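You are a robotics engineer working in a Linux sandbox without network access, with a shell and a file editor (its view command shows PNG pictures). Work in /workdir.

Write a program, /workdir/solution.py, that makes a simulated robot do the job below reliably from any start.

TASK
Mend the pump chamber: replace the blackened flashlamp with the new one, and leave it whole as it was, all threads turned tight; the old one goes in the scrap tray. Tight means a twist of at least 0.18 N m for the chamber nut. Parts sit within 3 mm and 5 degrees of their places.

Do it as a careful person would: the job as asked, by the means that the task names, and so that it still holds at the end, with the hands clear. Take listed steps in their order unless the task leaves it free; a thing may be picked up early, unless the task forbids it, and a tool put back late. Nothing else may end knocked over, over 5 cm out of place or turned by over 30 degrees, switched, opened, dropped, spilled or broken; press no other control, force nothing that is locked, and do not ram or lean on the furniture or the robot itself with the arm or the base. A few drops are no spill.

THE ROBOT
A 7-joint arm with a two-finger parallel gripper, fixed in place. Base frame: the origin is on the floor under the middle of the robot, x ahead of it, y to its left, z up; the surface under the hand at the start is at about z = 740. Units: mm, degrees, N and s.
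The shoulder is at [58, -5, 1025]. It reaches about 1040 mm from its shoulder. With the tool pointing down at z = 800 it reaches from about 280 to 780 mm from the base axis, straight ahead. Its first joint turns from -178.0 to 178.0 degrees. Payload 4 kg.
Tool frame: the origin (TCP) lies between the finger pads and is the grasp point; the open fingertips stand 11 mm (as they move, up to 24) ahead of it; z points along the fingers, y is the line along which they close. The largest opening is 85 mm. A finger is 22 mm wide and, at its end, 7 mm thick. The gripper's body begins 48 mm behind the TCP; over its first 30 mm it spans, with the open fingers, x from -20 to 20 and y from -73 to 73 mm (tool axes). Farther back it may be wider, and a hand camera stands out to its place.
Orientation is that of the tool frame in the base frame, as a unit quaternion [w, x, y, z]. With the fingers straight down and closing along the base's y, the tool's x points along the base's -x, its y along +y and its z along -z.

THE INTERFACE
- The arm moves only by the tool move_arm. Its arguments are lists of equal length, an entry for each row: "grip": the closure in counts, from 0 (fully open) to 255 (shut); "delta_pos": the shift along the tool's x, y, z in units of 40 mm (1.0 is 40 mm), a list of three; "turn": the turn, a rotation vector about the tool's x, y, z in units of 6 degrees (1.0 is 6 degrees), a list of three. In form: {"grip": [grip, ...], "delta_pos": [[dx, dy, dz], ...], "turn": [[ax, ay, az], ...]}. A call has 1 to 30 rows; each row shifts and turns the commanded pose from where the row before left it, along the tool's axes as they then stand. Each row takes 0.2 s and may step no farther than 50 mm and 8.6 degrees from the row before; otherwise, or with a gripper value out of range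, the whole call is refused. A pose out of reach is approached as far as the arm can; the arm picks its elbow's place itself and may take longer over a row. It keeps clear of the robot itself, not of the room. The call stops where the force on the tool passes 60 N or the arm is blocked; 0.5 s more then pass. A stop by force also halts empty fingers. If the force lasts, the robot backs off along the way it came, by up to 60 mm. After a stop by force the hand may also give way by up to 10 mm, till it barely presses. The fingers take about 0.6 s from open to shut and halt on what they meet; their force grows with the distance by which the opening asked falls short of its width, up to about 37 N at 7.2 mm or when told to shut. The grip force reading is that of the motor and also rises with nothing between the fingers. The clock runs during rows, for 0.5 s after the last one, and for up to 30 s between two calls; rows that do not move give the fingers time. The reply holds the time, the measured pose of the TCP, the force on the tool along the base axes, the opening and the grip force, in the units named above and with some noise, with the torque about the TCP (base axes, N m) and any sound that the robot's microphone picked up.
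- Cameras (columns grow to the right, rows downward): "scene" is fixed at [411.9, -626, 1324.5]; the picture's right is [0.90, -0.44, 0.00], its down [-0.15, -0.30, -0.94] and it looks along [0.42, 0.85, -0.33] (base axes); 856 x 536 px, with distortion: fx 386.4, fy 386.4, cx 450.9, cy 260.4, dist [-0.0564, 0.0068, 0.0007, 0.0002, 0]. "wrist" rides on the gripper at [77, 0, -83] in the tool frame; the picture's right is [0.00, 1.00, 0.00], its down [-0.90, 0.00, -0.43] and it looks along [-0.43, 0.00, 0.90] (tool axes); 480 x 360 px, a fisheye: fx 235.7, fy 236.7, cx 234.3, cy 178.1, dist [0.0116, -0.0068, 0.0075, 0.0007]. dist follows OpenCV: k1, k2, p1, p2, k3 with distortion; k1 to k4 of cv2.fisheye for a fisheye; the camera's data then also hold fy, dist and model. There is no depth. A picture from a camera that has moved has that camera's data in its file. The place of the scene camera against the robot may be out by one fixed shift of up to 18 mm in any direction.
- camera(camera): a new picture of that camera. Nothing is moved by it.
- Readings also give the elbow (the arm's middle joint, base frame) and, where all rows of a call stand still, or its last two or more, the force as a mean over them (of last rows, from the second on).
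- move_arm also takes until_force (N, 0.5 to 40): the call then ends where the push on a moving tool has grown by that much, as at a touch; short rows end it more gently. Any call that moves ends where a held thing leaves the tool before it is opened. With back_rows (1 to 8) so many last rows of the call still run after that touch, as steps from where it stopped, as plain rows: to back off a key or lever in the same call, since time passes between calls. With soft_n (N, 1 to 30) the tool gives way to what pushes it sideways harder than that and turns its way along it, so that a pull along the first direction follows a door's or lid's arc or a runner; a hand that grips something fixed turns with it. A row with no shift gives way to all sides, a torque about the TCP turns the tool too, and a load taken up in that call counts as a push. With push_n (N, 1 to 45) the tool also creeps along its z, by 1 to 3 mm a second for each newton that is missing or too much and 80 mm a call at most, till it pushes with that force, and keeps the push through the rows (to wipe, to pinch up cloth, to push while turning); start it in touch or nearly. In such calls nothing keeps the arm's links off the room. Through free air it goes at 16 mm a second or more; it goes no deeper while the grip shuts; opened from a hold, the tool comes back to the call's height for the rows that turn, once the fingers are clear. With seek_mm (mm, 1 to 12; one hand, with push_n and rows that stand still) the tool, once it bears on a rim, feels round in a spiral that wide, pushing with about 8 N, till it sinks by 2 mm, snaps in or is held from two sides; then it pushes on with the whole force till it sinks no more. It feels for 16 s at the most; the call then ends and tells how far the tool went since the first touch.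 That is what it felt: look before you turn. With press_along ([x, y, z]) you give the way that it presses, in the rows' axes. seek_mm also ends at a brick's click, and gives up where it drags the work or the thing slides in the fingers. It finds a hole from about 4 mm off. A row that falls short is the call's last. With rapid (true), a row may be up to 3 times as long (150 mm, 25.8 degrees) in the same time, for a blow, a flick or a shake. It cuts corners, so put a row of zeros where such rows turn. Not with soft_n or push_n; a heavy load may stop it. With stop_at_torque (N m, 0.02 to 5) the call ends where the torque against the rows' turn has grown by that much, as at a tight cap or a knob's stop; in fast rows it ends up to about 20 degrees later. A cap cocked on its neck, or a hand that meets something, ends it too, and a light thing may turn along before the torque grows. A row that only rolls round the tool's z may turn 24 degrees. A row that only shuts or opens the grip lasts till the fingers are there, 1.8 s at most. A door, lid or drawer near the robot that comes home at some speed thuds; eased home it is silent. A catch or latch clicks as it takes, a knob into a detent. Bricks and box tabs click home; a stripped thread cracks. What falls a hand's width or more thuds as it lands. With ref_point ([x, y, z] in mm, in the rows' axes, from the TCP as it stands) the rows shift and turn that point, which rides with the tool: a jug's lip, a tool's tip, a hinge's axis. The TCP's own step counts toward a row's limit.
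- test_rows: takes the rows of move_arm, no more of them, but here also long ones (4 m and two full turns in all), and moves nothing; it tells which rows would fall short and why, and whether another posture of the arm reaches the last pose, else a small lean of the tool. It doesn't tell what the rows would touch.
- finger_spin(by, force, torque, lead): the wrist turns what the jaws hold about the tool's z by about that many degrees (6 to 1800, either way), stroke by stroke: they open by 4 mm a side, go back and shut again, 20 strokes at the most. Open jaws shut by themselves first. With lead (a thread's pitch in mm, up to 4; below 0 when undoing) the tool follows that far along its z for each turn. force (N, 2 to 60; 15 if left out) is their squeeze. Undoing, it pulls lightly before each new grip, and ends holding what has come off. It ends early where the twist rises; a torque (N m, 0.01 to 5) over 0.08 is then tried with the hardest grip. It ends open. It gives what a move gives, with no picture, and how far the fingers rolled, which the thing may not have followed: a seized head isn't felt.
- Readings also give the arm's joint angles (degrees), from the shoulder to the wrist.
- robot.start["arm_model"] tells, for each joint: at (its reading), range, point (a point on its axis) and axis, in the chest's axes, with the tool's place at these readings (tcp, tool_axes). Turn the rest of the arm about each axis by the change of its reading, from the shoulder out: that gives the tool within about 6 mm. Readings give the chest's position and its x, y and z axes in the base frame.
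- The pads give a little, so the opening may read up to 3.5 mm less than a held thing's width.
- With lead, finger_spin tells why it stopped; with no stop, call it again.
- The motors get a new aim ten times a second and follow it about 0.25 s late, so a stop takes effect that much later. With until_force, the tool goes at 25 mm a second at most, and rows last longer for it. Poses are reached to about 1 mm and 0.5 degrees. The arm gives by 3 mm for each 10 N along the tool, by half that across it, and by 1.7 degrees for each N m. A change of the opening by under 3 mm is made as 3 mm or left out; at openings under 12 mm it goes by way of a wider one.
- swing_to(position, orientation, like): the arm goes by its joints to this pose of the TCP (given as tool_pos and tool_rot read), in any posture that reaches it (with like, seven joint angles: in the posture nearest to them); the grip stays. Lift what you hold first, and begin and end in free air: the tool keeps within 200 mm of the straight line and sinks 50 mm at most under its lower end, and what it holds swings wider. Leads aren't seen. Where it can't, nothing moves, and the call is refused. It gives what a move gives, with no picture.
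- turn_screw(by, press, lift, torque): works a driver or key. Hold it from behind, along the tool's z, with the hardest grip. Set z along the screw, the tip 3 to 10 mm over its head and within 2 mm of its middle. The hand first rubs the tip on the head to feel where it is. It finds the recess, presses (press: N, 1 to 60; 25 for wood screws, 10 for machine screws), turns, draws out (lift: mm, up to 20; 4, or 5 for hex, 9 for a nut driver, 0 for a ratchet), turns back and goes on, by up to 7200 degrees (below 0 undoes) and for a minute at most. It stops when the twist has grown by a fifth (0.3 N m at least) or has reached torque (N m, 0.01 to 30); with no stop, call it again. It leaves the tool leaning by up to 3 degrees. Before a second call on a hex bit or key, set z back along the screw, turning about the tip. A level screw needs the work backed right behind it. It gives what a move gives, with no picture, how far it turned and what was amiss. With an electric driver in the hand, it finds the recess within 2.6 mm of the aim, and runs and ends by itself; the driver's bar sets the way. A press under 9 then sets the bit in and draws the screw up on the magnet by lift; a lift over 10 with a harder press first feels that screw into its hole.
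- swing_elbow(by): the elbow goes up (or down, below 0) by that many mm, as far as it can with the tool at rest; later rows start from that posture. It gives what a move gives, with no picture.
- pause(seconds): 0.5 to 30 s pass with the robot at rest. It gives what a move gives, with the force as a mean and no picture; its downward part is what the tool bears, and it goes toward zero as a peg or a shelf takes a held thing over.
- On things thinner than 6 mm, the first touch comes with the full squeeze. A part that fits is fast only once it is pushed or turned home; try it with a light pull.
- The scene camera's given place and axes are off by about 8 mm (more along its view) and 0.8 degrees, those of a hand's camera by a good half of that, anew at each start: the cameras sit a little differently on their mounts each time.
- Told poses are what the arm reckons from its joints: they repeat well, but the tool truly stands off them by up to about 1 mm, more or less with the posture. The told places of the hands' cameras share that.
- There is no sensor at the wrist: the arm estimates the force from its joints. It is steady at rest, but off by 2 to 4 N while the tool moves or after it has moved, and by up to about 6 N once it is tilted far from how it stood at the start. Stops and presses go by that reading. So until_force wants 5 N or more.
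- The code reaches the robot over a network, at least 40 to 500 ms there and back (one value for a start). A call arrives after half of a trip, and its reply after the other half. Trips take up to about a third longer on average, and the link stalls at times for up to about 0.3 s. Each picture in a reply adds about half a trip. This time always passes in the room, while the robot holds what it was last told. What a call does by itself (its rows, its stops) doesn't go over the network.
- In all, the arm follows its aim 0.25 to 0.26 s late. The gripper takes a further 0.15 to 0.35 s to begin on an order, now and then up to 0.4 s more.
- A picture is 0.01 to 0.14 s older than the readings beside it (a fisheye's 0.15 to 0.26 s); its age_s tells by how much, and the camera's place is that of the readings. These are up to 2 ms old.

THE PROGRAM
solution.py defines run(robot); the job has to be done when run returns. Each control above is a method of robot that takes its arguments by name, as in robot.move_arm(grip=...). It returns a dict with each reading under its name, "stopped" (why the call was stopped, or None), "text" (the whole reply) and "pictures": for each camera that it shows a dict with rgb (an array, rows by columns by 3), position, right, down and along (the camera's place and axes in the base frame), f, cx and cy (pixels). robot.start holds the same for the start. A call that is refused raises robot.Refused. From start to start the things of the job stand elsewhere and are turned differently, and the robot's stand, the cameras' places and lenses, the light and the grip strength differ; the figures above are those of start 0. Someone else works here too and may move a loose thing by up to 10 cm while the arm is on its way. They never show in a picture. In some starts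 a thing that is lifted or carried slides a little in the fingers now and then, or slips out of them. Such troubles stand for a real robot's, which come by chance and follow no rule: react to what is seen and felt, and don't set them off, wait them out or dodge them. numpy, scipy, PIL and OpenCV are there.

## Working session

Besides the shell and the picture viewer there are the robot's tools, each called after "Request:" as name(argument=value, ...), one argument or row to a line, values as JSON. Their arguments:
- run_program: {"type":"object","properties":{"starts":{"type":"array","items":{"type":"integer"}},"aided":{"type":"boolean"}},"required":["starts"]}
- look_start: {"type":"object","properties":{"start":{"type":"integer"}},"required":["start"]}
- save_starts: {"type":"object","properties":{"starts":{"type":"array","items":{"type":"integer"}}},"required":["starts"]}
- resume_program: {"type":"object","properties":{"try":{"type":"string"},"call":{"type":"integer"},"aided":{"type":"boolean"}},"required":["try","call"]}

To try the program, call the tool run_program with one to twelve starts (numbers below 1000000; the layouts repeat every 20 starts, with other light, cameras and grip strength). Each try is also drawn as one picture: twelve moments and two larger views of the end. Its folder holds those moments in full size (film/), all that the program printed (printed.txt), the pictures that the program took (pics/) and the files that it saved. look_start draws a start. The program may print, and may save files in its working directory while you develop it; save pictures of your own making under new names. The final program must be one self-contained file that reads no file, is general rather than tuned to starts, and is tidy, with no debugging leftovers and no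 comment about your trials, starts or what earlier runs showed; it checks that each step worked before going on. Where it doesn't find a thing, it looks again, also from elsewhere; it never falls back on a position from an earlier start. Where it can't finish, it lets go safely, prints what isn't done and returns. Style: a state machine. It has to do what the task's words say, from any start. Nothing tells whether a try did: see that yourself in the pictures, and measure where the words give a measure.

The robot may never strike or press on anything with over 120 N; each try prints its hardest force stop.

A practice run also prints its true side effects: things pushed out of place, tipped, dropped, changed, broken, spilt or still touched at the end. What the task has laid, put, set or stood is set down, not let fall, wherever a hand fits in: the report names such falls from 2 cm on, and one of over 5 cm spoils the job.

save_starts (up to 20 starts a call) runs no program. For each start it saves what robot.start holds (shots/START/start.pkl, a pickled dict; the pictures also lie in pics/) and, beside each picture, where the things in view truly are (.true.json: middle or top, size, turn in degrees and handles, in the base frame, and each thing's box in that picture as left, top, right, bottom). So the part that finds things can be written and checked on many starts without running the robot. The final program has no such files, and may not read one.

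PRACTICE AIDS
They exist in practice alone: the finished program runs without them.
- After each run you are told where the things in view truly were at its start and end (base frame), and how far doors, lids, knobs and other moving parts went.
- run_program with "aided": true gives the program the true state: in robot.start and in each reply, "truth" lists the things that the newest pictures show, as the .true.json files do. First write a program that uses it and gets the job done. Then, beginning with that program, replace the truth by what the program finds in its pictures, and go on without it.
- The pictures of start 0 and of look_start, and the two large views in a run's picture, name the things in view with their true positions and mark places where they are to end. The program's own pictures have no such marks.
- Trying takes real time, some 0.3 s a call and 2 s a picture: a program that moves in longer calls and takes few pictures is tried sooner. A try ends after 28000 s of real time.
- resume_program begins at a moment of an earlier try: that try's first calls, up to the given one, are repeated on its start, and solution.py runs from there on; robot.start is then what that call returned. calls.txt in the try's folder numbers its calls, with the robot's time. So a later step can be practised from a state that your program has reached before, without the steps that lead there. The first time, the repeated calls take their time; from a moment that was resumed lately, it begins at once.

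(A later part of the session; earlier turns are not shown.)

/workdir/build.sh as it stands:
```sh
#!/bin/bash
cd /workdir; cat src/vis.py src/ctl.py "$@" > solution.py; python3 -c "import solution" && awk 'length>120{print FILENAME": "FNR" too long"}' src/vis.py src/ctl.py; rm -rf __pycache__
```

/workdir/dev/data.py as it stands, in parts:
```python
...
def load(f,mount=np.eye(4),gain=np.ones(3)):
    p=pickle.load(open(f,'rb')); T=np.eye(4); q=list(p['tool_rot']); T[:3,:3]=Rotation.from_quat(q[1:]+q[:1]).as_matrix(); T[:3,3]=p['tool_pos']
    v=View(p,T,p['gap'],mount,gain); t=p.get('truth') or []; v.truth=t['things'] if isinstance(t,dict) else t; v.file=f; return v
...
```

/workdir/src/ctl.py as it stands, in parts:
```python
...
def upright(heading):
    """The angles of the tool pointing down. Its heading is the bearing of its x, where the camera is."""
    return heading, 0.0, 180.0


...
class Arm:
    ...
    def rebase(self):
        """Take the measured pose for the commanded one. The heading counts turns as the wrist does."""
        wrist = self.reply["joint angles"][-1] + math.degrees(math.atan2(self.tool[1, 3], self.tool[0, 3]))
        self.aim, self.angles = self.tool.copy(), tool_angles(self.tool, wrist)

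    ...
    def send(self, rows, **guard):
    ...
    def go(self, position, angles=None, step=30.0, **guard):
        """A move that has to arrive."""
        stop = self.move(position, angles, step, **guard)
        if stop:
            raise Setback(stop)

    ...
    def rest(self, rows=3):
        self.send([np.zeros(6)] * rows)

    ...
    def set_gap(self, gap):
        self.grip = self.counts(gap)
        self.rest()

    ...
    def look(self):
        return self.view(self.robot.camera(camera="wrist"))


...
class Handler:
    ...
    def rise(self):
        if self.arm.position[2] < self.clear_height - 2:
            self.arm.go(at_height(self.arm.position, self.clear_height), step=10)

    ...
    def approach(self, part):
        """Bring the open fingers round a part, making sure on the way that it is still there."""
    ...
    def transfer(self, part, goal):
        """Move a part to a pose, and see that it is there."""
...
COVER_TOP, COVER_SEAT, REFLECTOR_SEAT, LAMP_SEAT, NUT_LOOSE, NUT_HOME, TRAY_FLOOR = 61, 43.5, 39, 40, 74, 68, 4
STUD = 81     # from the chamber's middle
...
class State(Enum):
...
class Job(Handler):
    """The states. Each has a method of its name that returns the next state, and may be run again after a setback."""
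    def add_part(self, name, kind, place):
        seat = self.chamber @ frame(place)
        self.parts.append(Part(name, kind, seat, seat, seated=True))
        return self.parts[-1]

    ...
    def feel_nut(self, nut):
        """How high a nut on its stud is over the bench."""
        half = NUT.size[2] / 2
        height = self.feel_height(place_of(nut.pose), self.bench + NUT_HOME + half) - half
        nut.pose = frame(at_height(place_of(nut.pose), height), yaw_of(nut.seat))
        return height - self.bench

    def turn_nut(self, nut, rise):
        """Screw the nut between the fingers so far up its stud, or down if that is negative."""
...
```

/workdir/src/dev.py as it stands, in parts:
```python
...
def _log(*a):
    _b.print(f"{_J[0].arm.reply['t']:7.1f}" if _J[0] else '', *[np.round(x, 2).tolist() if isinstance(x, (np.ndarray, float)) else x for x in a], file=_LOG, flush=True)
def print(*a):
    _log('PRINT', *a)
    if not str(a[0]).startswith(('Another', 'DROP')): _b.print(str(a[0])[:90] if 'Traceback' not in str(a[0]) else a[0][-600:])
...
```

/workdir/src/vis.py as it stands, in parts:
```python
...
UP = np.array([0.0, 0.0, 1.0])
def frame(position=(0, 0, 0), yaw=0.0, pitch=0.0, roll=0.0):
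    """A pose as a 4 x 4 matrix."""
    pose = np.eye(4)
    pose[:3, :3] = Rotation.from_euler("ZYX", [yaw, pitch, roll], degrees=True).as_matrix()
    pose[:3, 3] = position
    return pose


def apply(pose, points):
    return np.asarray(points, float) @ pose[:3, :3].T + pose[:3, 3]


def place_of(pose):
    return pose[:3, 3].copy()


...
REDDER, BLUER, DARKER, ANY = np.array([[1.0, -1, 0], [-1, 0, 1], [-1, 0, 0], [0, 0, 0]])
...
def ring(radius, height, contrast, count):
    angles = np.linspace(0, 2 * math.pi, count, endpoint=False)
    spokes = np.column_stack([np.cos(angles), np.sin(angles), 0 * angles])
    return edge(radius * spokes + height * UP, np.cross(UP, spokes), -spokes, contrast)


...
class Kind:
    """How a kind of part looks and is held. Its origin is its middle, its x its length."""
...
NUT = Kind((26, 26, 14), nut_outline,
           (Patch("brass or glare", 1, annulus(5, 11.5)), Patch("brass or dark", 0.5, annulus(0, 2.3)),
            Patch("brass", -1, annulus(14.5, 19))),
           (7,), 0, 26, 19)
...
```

View /workdir/v/b.png

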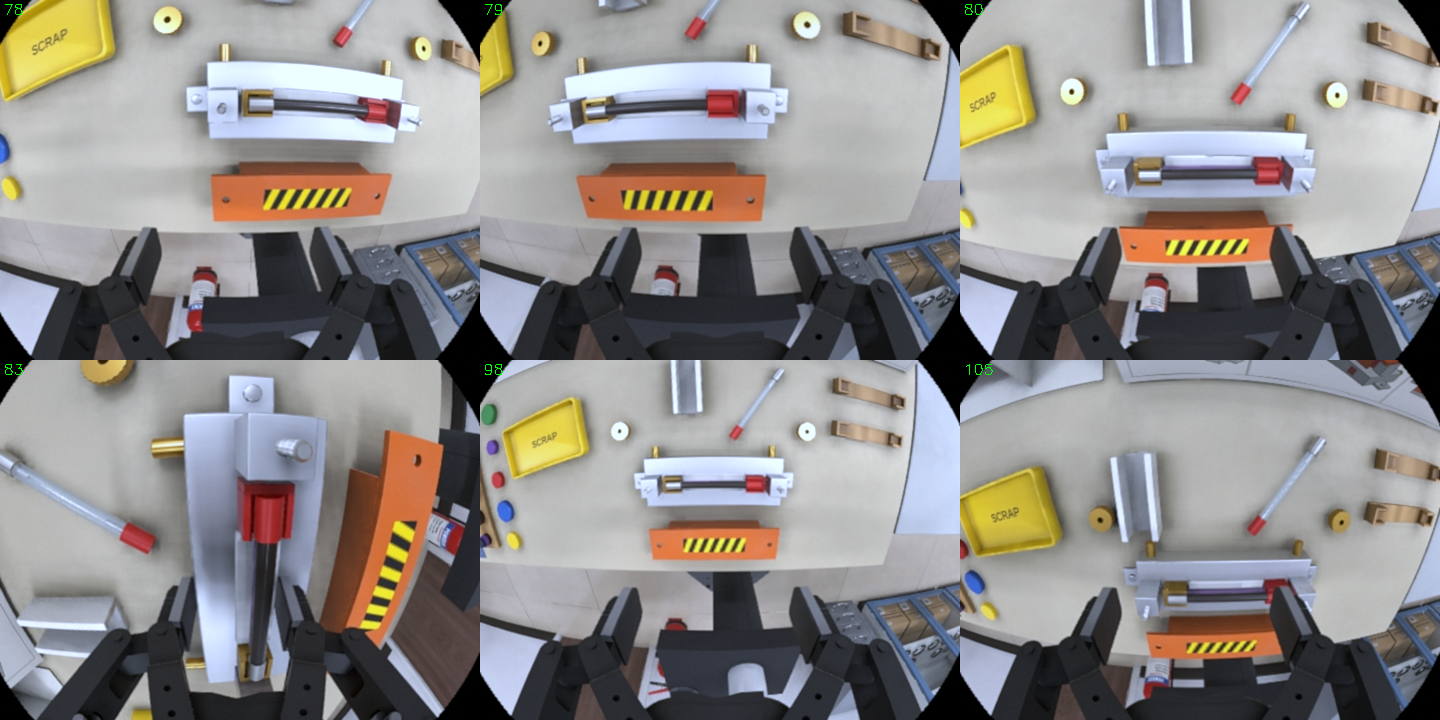

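View /workdir/v/a.png

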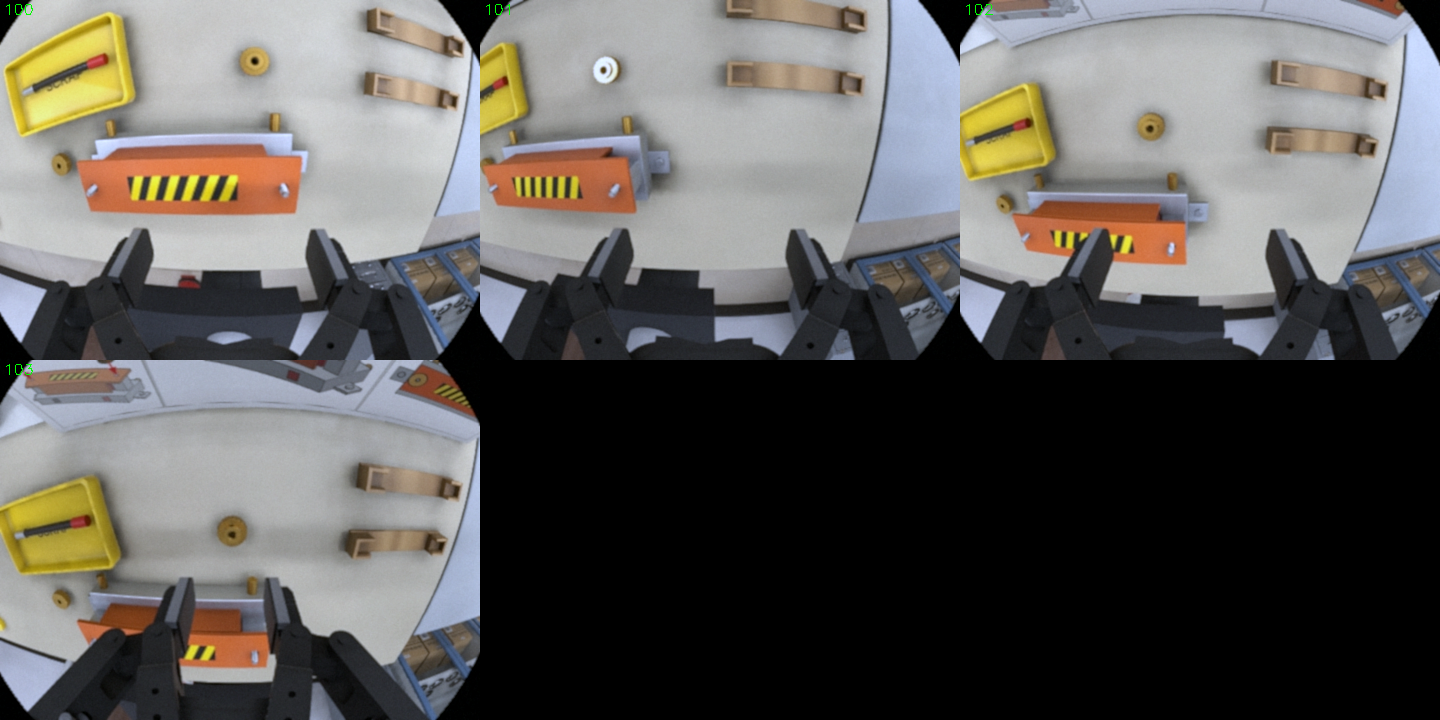

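```bash
cd /workdir && grep -n " 8[67][0-9]\.[0-9] s" runs/027_start17/calls.txt | tail -8; python3 - <<'E'
import pickle, numpy as np
d=pickle.load(open('runs/027_start17/102.pkl','rb'))
s=pickle.load(open('shots/17/start.pkl','rb'))
open('src/exp1.py','w').write(f'''

_CH=np.array({d["chamber"].tolist()}); _MO=np.array({d["mount"].tolist()}); _GA=np.array({d["gain"].tolist()})
_AM={ {k:np.array(v).tolist() for k,v in s["arm_model"].items()} }
''' + '''
def _exp_twist(s):
    a = s.arm; nut = s.nuts[0]; s.approach(nut); pos = place_of(nut.pose) + NUT.depth * UP
    def stroke(T, deg, way=1, shut=True):
        a.go(pos, upright(s.crosswise + 28 * way)); h = a.heading
        if shut: a.set_gap(0)
        stop = a.send([(0, 0, 0, 0, 0, deg * way)] * round(56 / deg), **(dict(stop_at_torque=T) if T else {})); tq = a.reply['torque'][2]; g = a.reply['grasp_force']
        a.rest(2); a.rebase(); r = round(h - a.heading); a.set_gap(40)
        return (int(bool(stop)), r, round(tq - a.reply['torque'][2], 2))
    def yaw():
        v = a.look(); return min([t for t in v.truth if 'nut' in t['name']], key=lambda t: norm(t['centre'] - a.position))['yaw']
    for T in (0.05, 0.1, 0.15): _log('EXP air', T, [stroke(T, 7, shut=False) for _ in range(2)])
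    for deg in (7, 3.5):
        for T in (0.2, 0.25, 0.3, 0.4, 0.5): _log('EXP tight', deg, T, [stroke(T, deg) for _ in range(3)], yaw())
    for T in (0.1, 0.15, 0.2):
        for _ in range(3): stroke(0, 7, -1)
        _log('EXP loose', T, yaw(), [stroke(T, 7) for _ in range(2)], yaw())
    _log('EXP home', [(stroke(0.25, 7), yaw()) for _ in range(6)])
    a.set_gap(0); _log('EXP grip', a.reply['grasp_force']); a.set_gap(40); s.rise()
    return State.DONE
Job.remove_nut = _exp_twist
_run0 = _run
def _run(robot):
    if robot.start['t'] < 10: return _run0(robot)
    robot.start.setdefault('arm_model', _AM)
    s = Job(robot); s.chamber, s.arm.mount, s.arm.gain = _CH, _MO, _GA; s.arm.set_gap(85)
    K = Kind((26, 26, 14), lambda eye: [ring(12.7, 3, ANY, 48), ring(3.1, 7, DARKER, 16)], NUT.patches, (3,), 0, 26, 19)
    nut = s.add_part('nut', K, (STUD, 0, NUT_LOOSE)); nut.seated = False; nut.pose = frame(apply(s.chamber, (61, 96, 7)))
    s.transfer(nut, nut.seat); s.approach(nut); s.turn_nut(nut, -2.0); _log('EXP height', s.feel_nut(nut)); s.arm.look()
''')
E
./build.sh src/dev.py src/exp1.py
```

```text
468:468 869.7 s camera
469:469 869.8 s camera
470:470 871.7 s move_arm
471:471 873.3 s move_arm
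472:472 874.5 s move_arm
473:473 876.5 s move_arm
474:474 876.6 s camera
475:475 878.5 s move_arm
src/ctl.py: 270 too long
src/ctl.py: 271 too long
```

Request:
run_program(
  starts=[6,13,16],
  aided=true,
)

```text
start 6: the program ran to its end; ended at 967 s after 607 calls; force stops 0; side effects: none; picture: runs/028_start6/film.png
truly, at the start (base frame, mm): new flashlamp middle [517.0, -149.0, 746.0], turned -116.0 degrees; chamber cover middle [590.0, 30.0, 783.0], turned -90.0 degrees; chamber nut middle [590.0, 111.0, 808.0], turned -90.0 degrees; chamber nut middle [590.0, -51.0, 808.0], turned -90.0 degrees; scrap tray top [657.0, 263.0, 744.0], turned -126.0 degrees; pump chamber leaflet middle [868.0, -83.0, 873.0], turned -86.0 degrees
truly, at the end (base frame, mm): new flashlamp middle [517.0, -149.0, 746.0], turned -116.0 degrees; chamber cover middle [590.0, 30.0, 783.0], turned -90.0 degrees; chamber nut middle [590.0, 111.0, 808.0], turned -90.0 degrees; chamber nut middle [590.0, -51.0, 808.0], turned -98.0 degrees; scrap tray top [657.0, 263.0, 744.0], turned -126.0 degrees; pump chamber leaflet middle [868.0, -83.0, 873.0], turned -86.0 degrees; scrap tray middle [657.0, 263.0, 751.0], turned -126.0 degrees
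The new lamp is in, the chamber is shut and tight, and the old lamp is in the scrap tray.

start 13: the program ran to its end; ended at 527 s after 356 calls; force stops 0; side effects: none; picture: runs/028_start13/film.png
truly, at the start (base frame, mm): new flashlamp middle [566.0, 8.0, 746.0], turned -87.0 degrees; chamber cover middle [440.0, 30.0, 783.0], turned -90.0 degrees; chamber nut middle [440.0, 111.0, 808.0], turned -90.0 degrees; chamber nut middle [440.0, -51.0, 808.0], turned -90.0 degrees; scrap tray top [501.0, 294.0, 744.0], turned -98.0 degrees; scrap tray middle [501.0, 294.0, 751.0], turned -98.0 degrees; blue lens cap middle [409.0, 442.0, 746.0], turned -90.0 degrees; red lens cap middle [473.0, 442.0, 746.0], turned -90.0 degrees; yellow lens cap middle [345.0, 442.0, 746.0], turned -90.0 degrees
truly, at the end (base frame, mm): new flashlamp middle [566.0, 8.0, 746.0], turned -87.0 degrees; chamber cover middle [440.0, 30.0, 783.0], turned -90.0 degrees; chamber nut middle [440.0, 111.0, 808.0], turned -90.0 degrees; chamber nut middle [440.0, -51.0, 808.0], turned -100.0 degrees; pump chamber leaflet middle [731.0, -75.0, 873.0], turned -93.0 degrees; scrap tray middle [501.0, 294.0, 751.0], turned -98.0 degrees
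The new lamp is in, the chamber is shut and tight, and the old lamp is in the scrap tray.

start 16: the program ran to its end; ended at 541 s after 354 calls; force stops 0; side effects: none; picture: runs/028_start16/film.png
truly, at the start (base frame, mm): new flashlamp middle [479.0, -173.0, 746.0], turned 36.0 degrees; chamber cover middle [490.0, -20.0, 783.0], turned -90.0 degrees; chamber nut middle [490.0, 61.0, 808.0], turned -90.0 degrees; chamber nut middle [490.0, -101.0, 808.0], turned -90.0 degrees; scrap tray top [555.0, 221.0, 744.0], turned -70.0 degrees; pump chamber leaflet middle [806.0, -141.0, 873.0], turned -88.0 degrees; scrap tray middle [555.0, 221.0, 751.0], turned -70.0 degrees
truly, at the end (base frame, mm): new flashlamp middle [479.0, -173.0, 746.0], turned 36.0 degrees; chamber cover middle [490.0, -20.0, 783.0], turned -90.0 degrees; chamber nut middle [490.0, 61.0, 808.0], turned -90.0 degrees; chamber nut middle [490.0, -101.0, 808.0], turned -100.0 degrees; scrap tray top [555.0, 221.0, 744.0], turned -70.0 degrees; pump chamber leaflet middle [806.0, -141.0, 873.0], turned -88.0 degrees; scrap tray middle [555.0, 221.0, 751.0], turned -70.0 degrees
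The new lamp is in, the chamber is shut and tight, and the old lamp is in the scrap tray.
```

Request:
resume_program(
  try="027_start17",
  call=471,
  aided=true,
)

```text
start 17: the program ran to its end; ended at 986 s after 39 calls; force stops 0; side effects: none; picture: runs/029_start17/film.png
truly, at the start (base frame, mm): new flashlamp middle [381.0, -110.0, 746.0], turned -5.0 degrees; chamber cover middle [440.0, 30.0, 783.0], turned -90.0 degrees; chamber nut middle [440.0, 111.0, 808.0], turned -90.0 degrees; chamber nut middle [440.0, -51.0, 808.0], turned -90.0 degrees; scrap tray top [540.0, 169.0, 744.0], turned -83.0 degrees; pump chamber leaflet middle [738.0, -79.0, 873.0], turned -89.0 degrees
truly, at the end (base frame, mm): chamber cover middle [440.0, 30.0, 783.0], turned -90.0 degrees; chamber nut middle [444.0, 193.0, 747.0], turned 0.0 degrees; chamber nut middle [440.0, -51.0, 812.0], turned 11.0 degrees; scrap tray middle [540.0, 169.0, 751.0], turned -83.0 degrees; pump chamber leaflet middle [738.0, -79.0, 873.0], turned -89.0 degrees
```

```bash
cd /workdir && for s in 6 13 16; do grep -E "EXP|STOP" runs/028_start$s/log.txt | grep -v STOP| cut -c1-260; done; grep -h STOP runs/028_start6/log.txt | cut -c9-200| sort | uniq -c; cut -c1-160 runs/029_start17/log.txt
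```

```text
  102.0 EXP air 0.05 [(1, 12, 0.02), (0, 56, 0.01)]
  115.6 EXP air 0.1 [(0, 56, -0.01), (1, 12, -0.02)]
  127.7 EXP air 0.15 [(1, 28, 0.0), (1, 28, -0.02)]
  148.2 EXP tight 7 0.2 [(1, 0, -0.1), (1, 1, -0.11), (1, 1, -0.31)] -97.0
  172.0 EXP tight 7 0.25 [(1, 1, -0.22), (0, 56, 0.4), (1, 6, -0.02)] -99.0
  193.3 EXP tight 7 0.3 [(1, 3, -0.09), (1, 2, -0.17), (1, 2, -0.14)] -99.0
  214.1 EXP tight 7 0.4 [(1, 5, -0.09), (1, 4, -0.11), (1, 5, -0.07)] -99.0
  241.1 EXP tight 7 0.5 [(0, 56, 0.37), (1, 6, -0.19), (0, 56, 0.06)] -100.0
  263.5 EXP tight 3.5 0.2 [(1, 2, -0.3), (1, 2, -0.27), (1, 3, -0.2)] -100.0
  290.2 EXP tight 3.5 0.25 [(1, 2, -0.12), (0, 56, 0.25), (1, 4, -0.21)] -101.0
  311.2 EXP tight 3.5 0.3 [(1, 3, -0.12), (1, 3, -0.13), (1, 4, -0.19)] -101.0
  339.2 EXP tight 3.5 0.4 [(0, 56, 0.27), (1, 8, -0.09), (1, 6, -0.16)] -102.0
  370.3 EXP tight 3.5 0.5 [(1, 7, -0.01), (0, 56, 0.23), (0, 56, 0.27)] -104.0
  410.7 EXP loose 0.1 -102.0 [(1, 1, -0.44), (1, 0, -0.33)] -101.0
  458.1 EXP loose 0.15 34.0 [(0, 56, -0.2), (0, 56, -0.06)] -78.0
  495.7 EXP air 0.05 [(1, 37, 0.03), (0, 56, 0.01)]
  510.2 EXP air 0.1 [(0, 56, 0.0), (0, 56, -0.04)]
  525.2 EXP air 0.15 [(0, 56, -0.09), (0, 56, -0.03)]
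  551.4 EXP tight 7 0.2 [(0, 56, -0.04), (1, 21, -0.06), (1, 3, -0.14)] -98.0
  572.1 EXP tight 7 0.25 [(1, 1, -0.1), (1, 8, -0.19), (1, 4, -0.16)] -98.0
  596.0 EXP tight 7 0.3 [(1, 7, -0.14), (0, 56, 0.3), (1, 7, -0.04)] -99.0
  619.6 EXP tight 7 0.4 [(1, 4, -0.13), (0, 56, 0.29), (1, 4, -0.23)] -99.0
  648.4 EXP tight 7 0.5 [(0, 56, 0.22), (1, 54, -0.09), (0, 56, 0.31)] -101.0
  670.7 EXP tight 3.5 0.2 [(1, 4, -0.16), (1, 4, -0.23), (1, 2, -0.24)] -101.0
  691.7 EXP tight 3.5 0.25 [(1, 2, -0.27), (1, 1, -0.29), (1, 2, -0.29)] -100.0
  713.8 EXP tight 3.5 0.3 [(1, 9, -0.13), (1, 6, -0.13), (1, 6, -0.22)] -101.0
  741.9 EXP tight 3.5 0.4 [(1, 4, 0.01), (0, 55, 0.22), (0, 56, 0.38)] -103.0
  775.5 EXP tight 3.5 0.5 [(1, 10, -0.13), (0, 56, 0.24), (0, 56, 0.28)] -105.0
  817.8 EXP loose 0.1 -103.0 [(1, 3, 0.02), (1, 2, -0.24)] -102.0
  863.2 EXP loose 0.15 -76.0 [(1, 14, -0.1), (1, 1, -0.05)] -92.0
  909.5 EXP loose 0.2 75.0 [(0, 56, 0.2), (0, 56, 0.01)] -36.0
  961.3 EXP home [((0, 56, 0.09), -87.0), ((1, 25, -0.04), -95.0), ((1, 5, -0.13), -98.0), ((0, 56, 0.3), -98.0), ((1, 1, -0.1), -98.0), ((1, 3, -0.2), -98.0)]
  963.4 EXP grip 38.1
   96.6 EXP air 0.05 [(1, 4, 0.03), (1, 23, 0.0)]
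  109.5 EXP air 0.1 [(0, 56, 0.0), (1, 24, -0.01)]
  123.0 EXP air 0.15 [(0, 56, 0.07), (0, 56, 0.01)]
  143.5 EXP tight 7 0.2 [(1, 1, 0.0), (1, 0, -0.25), (1, 9, -0.06)] -100.0
  164.7 EXP tight 7 0.25 [(1, 3, -0.23), (1, 9, -0.09), (0, 56, 0.39)] -101.0
  188.6 EXP tight 7 0.3 [(1, 7, 0.02), (0, 56, 0.25), (1, 7, -0.11)] -102.0
  211.6 EXP tight 7 0.4 [(0, 56, 0.24), (1, 12, -0.16), (1, 6, 0.11)] -103.0
  236.7 EXP tight 7 0.5 [(1, 11, -0.1), (0, 56, 0.4), (0, 56, 0.32)] -104.0
  256.8 EXP tight 3.5 0.2 [(1, 2, -0.21), (1, 1, -0.28), (1, 2, -0.4)] -104.0
  276.4 EXP tight 3.5 0.25 [(1, 7, -0.23), (1, 3, -0.37), (1, 5, -0.29)] -103.0
  300.5 EXP tight 3.5 0.3 [(1, 7, -0.21), (1, 8, -0.11), (0, 56, 0.4)] -105.0
  327.3 EXP tight 3.5 0.4 [(1, 7, -0.02), (1, 9, -0.2), (0, 56, 0.4)] -106.0
  359.4 EXP tight 3.5 0.5 [(0, 56, 0.28), (1, 12, -0.05), (0, 56, 0.2)] -109.0
  397.5 EXP loose 0.1 -106.0 [(1, 1, -0.12), (1, 1, -0.34)] -106.0
  437.4 EXP loose 0.15 -103.0 [(1, 1, -0.2), (1, 2, -0.09)] -102.0
  482.1 EXP loose 0.2 36.0 [(0, 56, 0.04), (0, 56, 0.05)] -75.0
  522.6 EXP home [((1, 19, -0.07), -91.0), ((1, 6, 0.02), -98.0), ((1, 3, -0.23), -99.0), ((1, 6, -0.07), -100.0), ((1, 2, -0.17), -100.0), ((1, 2, -0.12), -100.0)]
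  524.5 EXP grip 40.2
   94.5 EXP air 0.05 [(1, 1, 0.0), (1, 45, 0.0)]
  108.1 EXP air 0.1 [(0, 56, 0.01), (1, 16, 0.0)]
  121.0 EXP air 0.15 [(0, 56, 0.0), (1, 25, 0.0)]
  141.1 EXP tight 7 0.2 [(1, 1, -0.17), (1, 1, -0.11), (1, 1, -0.17)] -98.0
  160.8 EXP tight 7 0.25 [(1, 1, -0.25), (1, 2, -0.24), (1, 4, -0.02)] -100.0
  180.7 EXP tight 7 0.3 [(1, 4, -0.13), (1, 2, -0.12), (1, 4, -0.1)] -100.0
  201.1 EXP tight 7 0.4 [(1, 4, -0.06), (1, 6, -0.13), (1, 8, -0.05)] -101.0
  227.4 EXP tight 7 0.5 [(0, 56, 0.42), (1, 9, -0.08), (0, 56, 0.45)] -102.0
  248.9 EXP tight 3.5 0.2 [(1, 2, -0.34), (1, 3, -0.07), (1, 4, -0.27)] -102.0
  269.1 EXP tight 3.5 0.25 [(1, 5, -0.22), (1, 1, -0.16), (1, 2, -0.07)] -101.0
  289.6 EXP tight 3.5 0.3 [(1, 6, -0.06), (1, 5, -0.04), (1, 3, -0.21)] -101.0
  316.5 EXP tight 3.5 0.4 [(1, 10, -0.08), (1, 7, -0.01), (0, 56, 0.18)] -103.0
  349.0 EXP tight 3.5 0.5 [(1, 11, -0.03), (0, 56, -0.08), (1, 12, -0.04)] -105.0
  392.7 EXP loose 0.1 -78.0 [(1, 3, -0.23), (1, 1, -0.03)] -82.0
  437.5 EXP loose 0.15 86.0 [(1, 6, 0.16), (0, 56, -0.02)] 24.0
  481.7 EXP loose 0.2 -169.0 [(0, 56, -0.01), (0, 56, 0.26)] 80.0
  535.7 EXP home [((0, 56, 0.1), 25.0), ((0, 56, 0.13), -32.0), ((0, 56, -0.16), -86.0), ((1, 8, -0.03), -88.0), ((1, 46, -0.21), -98.0), ((1, 2, -0.03), -100.0)]
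  537.5 EXP grip 44.5
     22 STOP stopped in row 2: the torque grew by the amount asked; the commanded pose is now the measured one
     28 STOP stopped in row 3: the torque grew by the amount asked; the commanded pose is now the measured one
      4 STOP stopped in row 4: the torque grew by the amount asked; the commanded pose is now the measured one
      2 STOP stopped in row 5: the torque grew by the amount asked; the commanded pose is now the measured one
      2 STOP stopped in row 6: the torque grew by the amount asked; the commanded pose is now the measured one
      1 STOP stopped in row 8: the torque grew by the amount asked; the commanded pose is now the measured one
  879.1 sees approach nut loose #1 True q 0.86 shift [0.99, -0.02] true-est [-1.4, -0.3, 0.0] yaw 103.0 tilt 180
  887.9 sees approach nut loose #2 True q 0.9 shift [-0.43, -0.14] true-est [-1.0, -0.2, 0.0] yaw 103.0 tilt 180
  889.7 sees pick_up nut loose #3 True q 0.96 shift [-0.15, 0.81] true-est [0.1, -0.0, 0.0] yaw 103.0 tilt 179
  894.7 hold nut #4 [-0.83, 18.0] pitch 0.0 z 93.7 None true-est [-0.1, -0.3, 0.3] yaw 103.0 tilt 179
  898.6 hold nut #5 [-0.83, 18.0] pitch 0.0 z 93.8 None true-est [-0.8, 0.6, 0.2] yaw 12.0 tilt 179
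  905.1 touch True [-0.13, 0.08, 6.9] [0.6, -0.6, 0.5]
  905.1 hold nut #6 [-0.83, 18.0] pitch 0.0 z 73.9 None true-est [-0.3, -0.5, 0.1] yaw 12.0 tilt 180
  905.1 lower nut True dz -0.1
  909.9 sees transfer nut seated #7 True q 0.97 shift [0.0, -0.31] true-est [-0.4, -0.5, 0.0] yaw 12.0 tilt 180
  912.5 sees approach nut seated #8 True q 0.98 shift [0.15, -0.35] true-est [-0.4, -0.5, 0.0] yaw 12.0 tilt 180
  916.3 sees approach nut seated #9 True q 0.96 shift [0.33, -0.42] true-est [-0.4, -0.5, 0.0] yaw 12.0 tilt 180
  972.6 spin 720.0 ('', 720.0) [441.1, -50.6, 832.5] 38.4 0.0
  984.1 touch True [0.56, -0.25, 24.0] [0.6, -0.5, 1.0]
  985.7 felt 819.0 79.0
  985.7 EXP height 72.0
  985.7 END chamber cover [0.45, -0.52, 43.0] -90.0 0
  985.7 END chamber nut [-162.55, 3.3, 7.0] 0.0 0
  985.7 END chamber nut [81.45, -0.43, 72.0] 11.0 180
  985.7 END scrap tray [-138.65, 99.33, 11.0] -83.0 0
```

```bash
cd /workdir && cat dev/ed.py && cat dev/rd.py && python3 - <<'E'
import re,glob,numpy as np,collections
R=collections.defaultdict(list)
for f in glob.glob('runs/02[37]_*/log.txt'):
    for l in open(f):
        m=re.search(r'sees (\w+) (.*?) (loose|seated) #\d+ (\w+) q ([\d.]+) shift \[(.*?)\] true-est \[(.*?)\]',l)
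        if m:
            e=np.array(eval(m[7]))
            if np.linalg.norm(e)<4: R[(m[1],m[2],m[3])].append(float(m[5]))
for k in sorted(R): print(k,len(R[k]),np.round(np.sort(R[k])[:5],2),np.median(R[k]))
E
```

```text
def edit(path, *pairs):
    s=open(path).read()
    for a,b in pairs:
        assert s.count(a)==1,(s.count(a),a)
        s=s.replace(a,b)
    open(path,'w').write(s)
def block(path,start,end,new):
    s=open(path).read(); assert s.count(start)==1,(s.count(start),start)
    i=s.index(start); j=s.index(end,i+len(start)); open(path,'w').write(s[:i]+new+s[j:])
V='/workdir/src/vis.py'; C='/workdir/src/ctl.py'; D='/workdir/src/dev.py'
import pickle,glob,sys,cv2,numpy as np,re
sys.path.insert(0,'/workdir/src')
from vis import *
np.set_printoptions(precision=2,suppress=True,linewidth=200)
def pic(run,n,mount=None,gain=None):
    p=pickle.load(open(f'/workdir/runs/{run}/{n:03d}.pkl','rb')); p['rgb']=cv2.imdecode(p['png'],1)
    v=View(p,p['tool'],p['gap'],p['mount'] if mount is None else mount,p['gain'] if gain is None else gain); v.truth=p['truth']; v.p=p; v.n=n; return v
def truth(v,key): return [t for t in v.truth if key in t['name'] and 'centre' in t]
def bgr(v): return np.ascontiguousarray(np.clip(v.rgb,0,255).astype(np.uint8)[...,::-1])
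def draw(v,pose,outline,size=(400,400),text=''):
    S=np.vstack(outline(apply(inv(pose),v.eye))); P=apply(pose,S[:,:3]); px=v.project(P); ok=v.shows(P)
    lo,hi=px.min(0)-14,px.max(0)+14; k=min(size[0]/(hi-lo)[0],size[1]/(hi-lo)[1]); c=(lo+hi)/2
    A=np.array([[k,0,size[0]/2-k*c[0]],[0,k,size[1]/2-k*c[1]]]); im=cv2.warpAffine(bgr(v),A,size,flags=cv2.INTER_CUBIC)
    for p,o in zip(px@A[:,:2].T+A[:,2],ok): cv2.circle(im,tuple(np.round(p).astype(int).tolist()),1,(0,200,0) if o else (255,0,255),-1)
    cv2.putText(im,text,(3,12),0,.4,(255,0,0)); return im
def sheet(ims,cols,out='/workdir/v/a.png'):
    ims=list(ims)
    while len(ims)%cols: ims.append(ims[0]*0)
    cv2.imwrite(out,np.vstack([np.hstack(ims[i:i+cols]) for i in range(0,len(ims),cols)]))
if __name__=='__main__':
    run=sys.argv[1]; ims=[]
    for n in sys.argv[2:]:
        im=bgr(pic(run,int(n))); cv2.putText(im,n,(3,14),0,.5,(0,255,0)); ims.append(im)
    sheet(ims,min(3,len(ims)))
('approach', 'cover', 'loose') 26 [0.93 0.97 0.98 0.99 1.  ] 1.0
('approach', 'cover', 'seated') 34 [0.74 0.87 0.9  0.94 0.95] 0.99
('approach', 'new lamp', 'loose') 31 [0.76 0.76 0.76 0.76 0.8 ] 0.94
('approach', 'nut', 'loose') 80 [0.42 0.46 0.51 0.54 0.55] 0.965
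('approach', 'nut', 'seated') 468 [0.67 0.67 0.67 0.67 0.67] 0.89
('approach', 'old lamp', 'loose') 2 [0.69 0.74] 0.715
('approach', 'old lamp', 'seated') 26 [0.61 0.68 0.69 0.69 0.69] 0.75
('approach', 'reflector', 'loose') 29 [0.49 0.67 0.95 0.95 0.95] 0.97
('approach', 'reflector', 'seated') 32 [0.58 0.62 0.64 0.65 0.65] 0.69
('inspect', 'cover', 'seated') 3 [0.85 0.87 0.87] 0.87
('inspect', 'nut', 'seated') 6 [0.89 0.93 0.96 0.96 0.96] 0.96
('inspect', 'old lamp', 'loose') 3 [0.92 0.97 0.98] 0.97
('pick_up', 'cover', 'loose') 13 [0.88 0.97 1.   1.   1.  ] 1.0
('pick_up', 'new lamp', 'loose') 15 [0.74 0.74 0.74 0.76 0.77] 0.78
('pick_up', 'nut', 'loose') 24 [0.78 0.84 0.87 0.88 0.88] 0.93
('pick_up', 'old lamp', 'loose') 1 [0.67] 0.67
('pick_up', 'reflector', 'loose') 14 [0.76 0.95 0.95 0.95 0.96] 0.965
('transfer', 'cover', 'loose') 16 [1. 1. 1. 1. 1.] 1.0
('transfer', 'cover', 'seated') 12 [0.94 0.99 0.99 0.99 0.99] 0.99
('transfer', 'new lamp', 'seated') 11 [0.46 0.47 0.51 0.56 0.62] 0.62
('transfer', 'nut', 'loose') 42 [0.86 0.89 0.91 0.91 0.92] 1.0
('transfer', 'nut', 'seated') 16 [0.98 0.98 0.99 0.99 0.99] 1.0
('transfer', 'old lamp', 'loose') 12 [0.62 0.81 0.83 0.87 0.87] 0.925
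('transfer', 'reflector', 'loose') 15 [0.98 0.99 0.99 0.99 0.99] 0.99
('transfer', 'reflector', 'seated') 12 [0.64 0.64 0.65 0.66 0.66] 0.67
```

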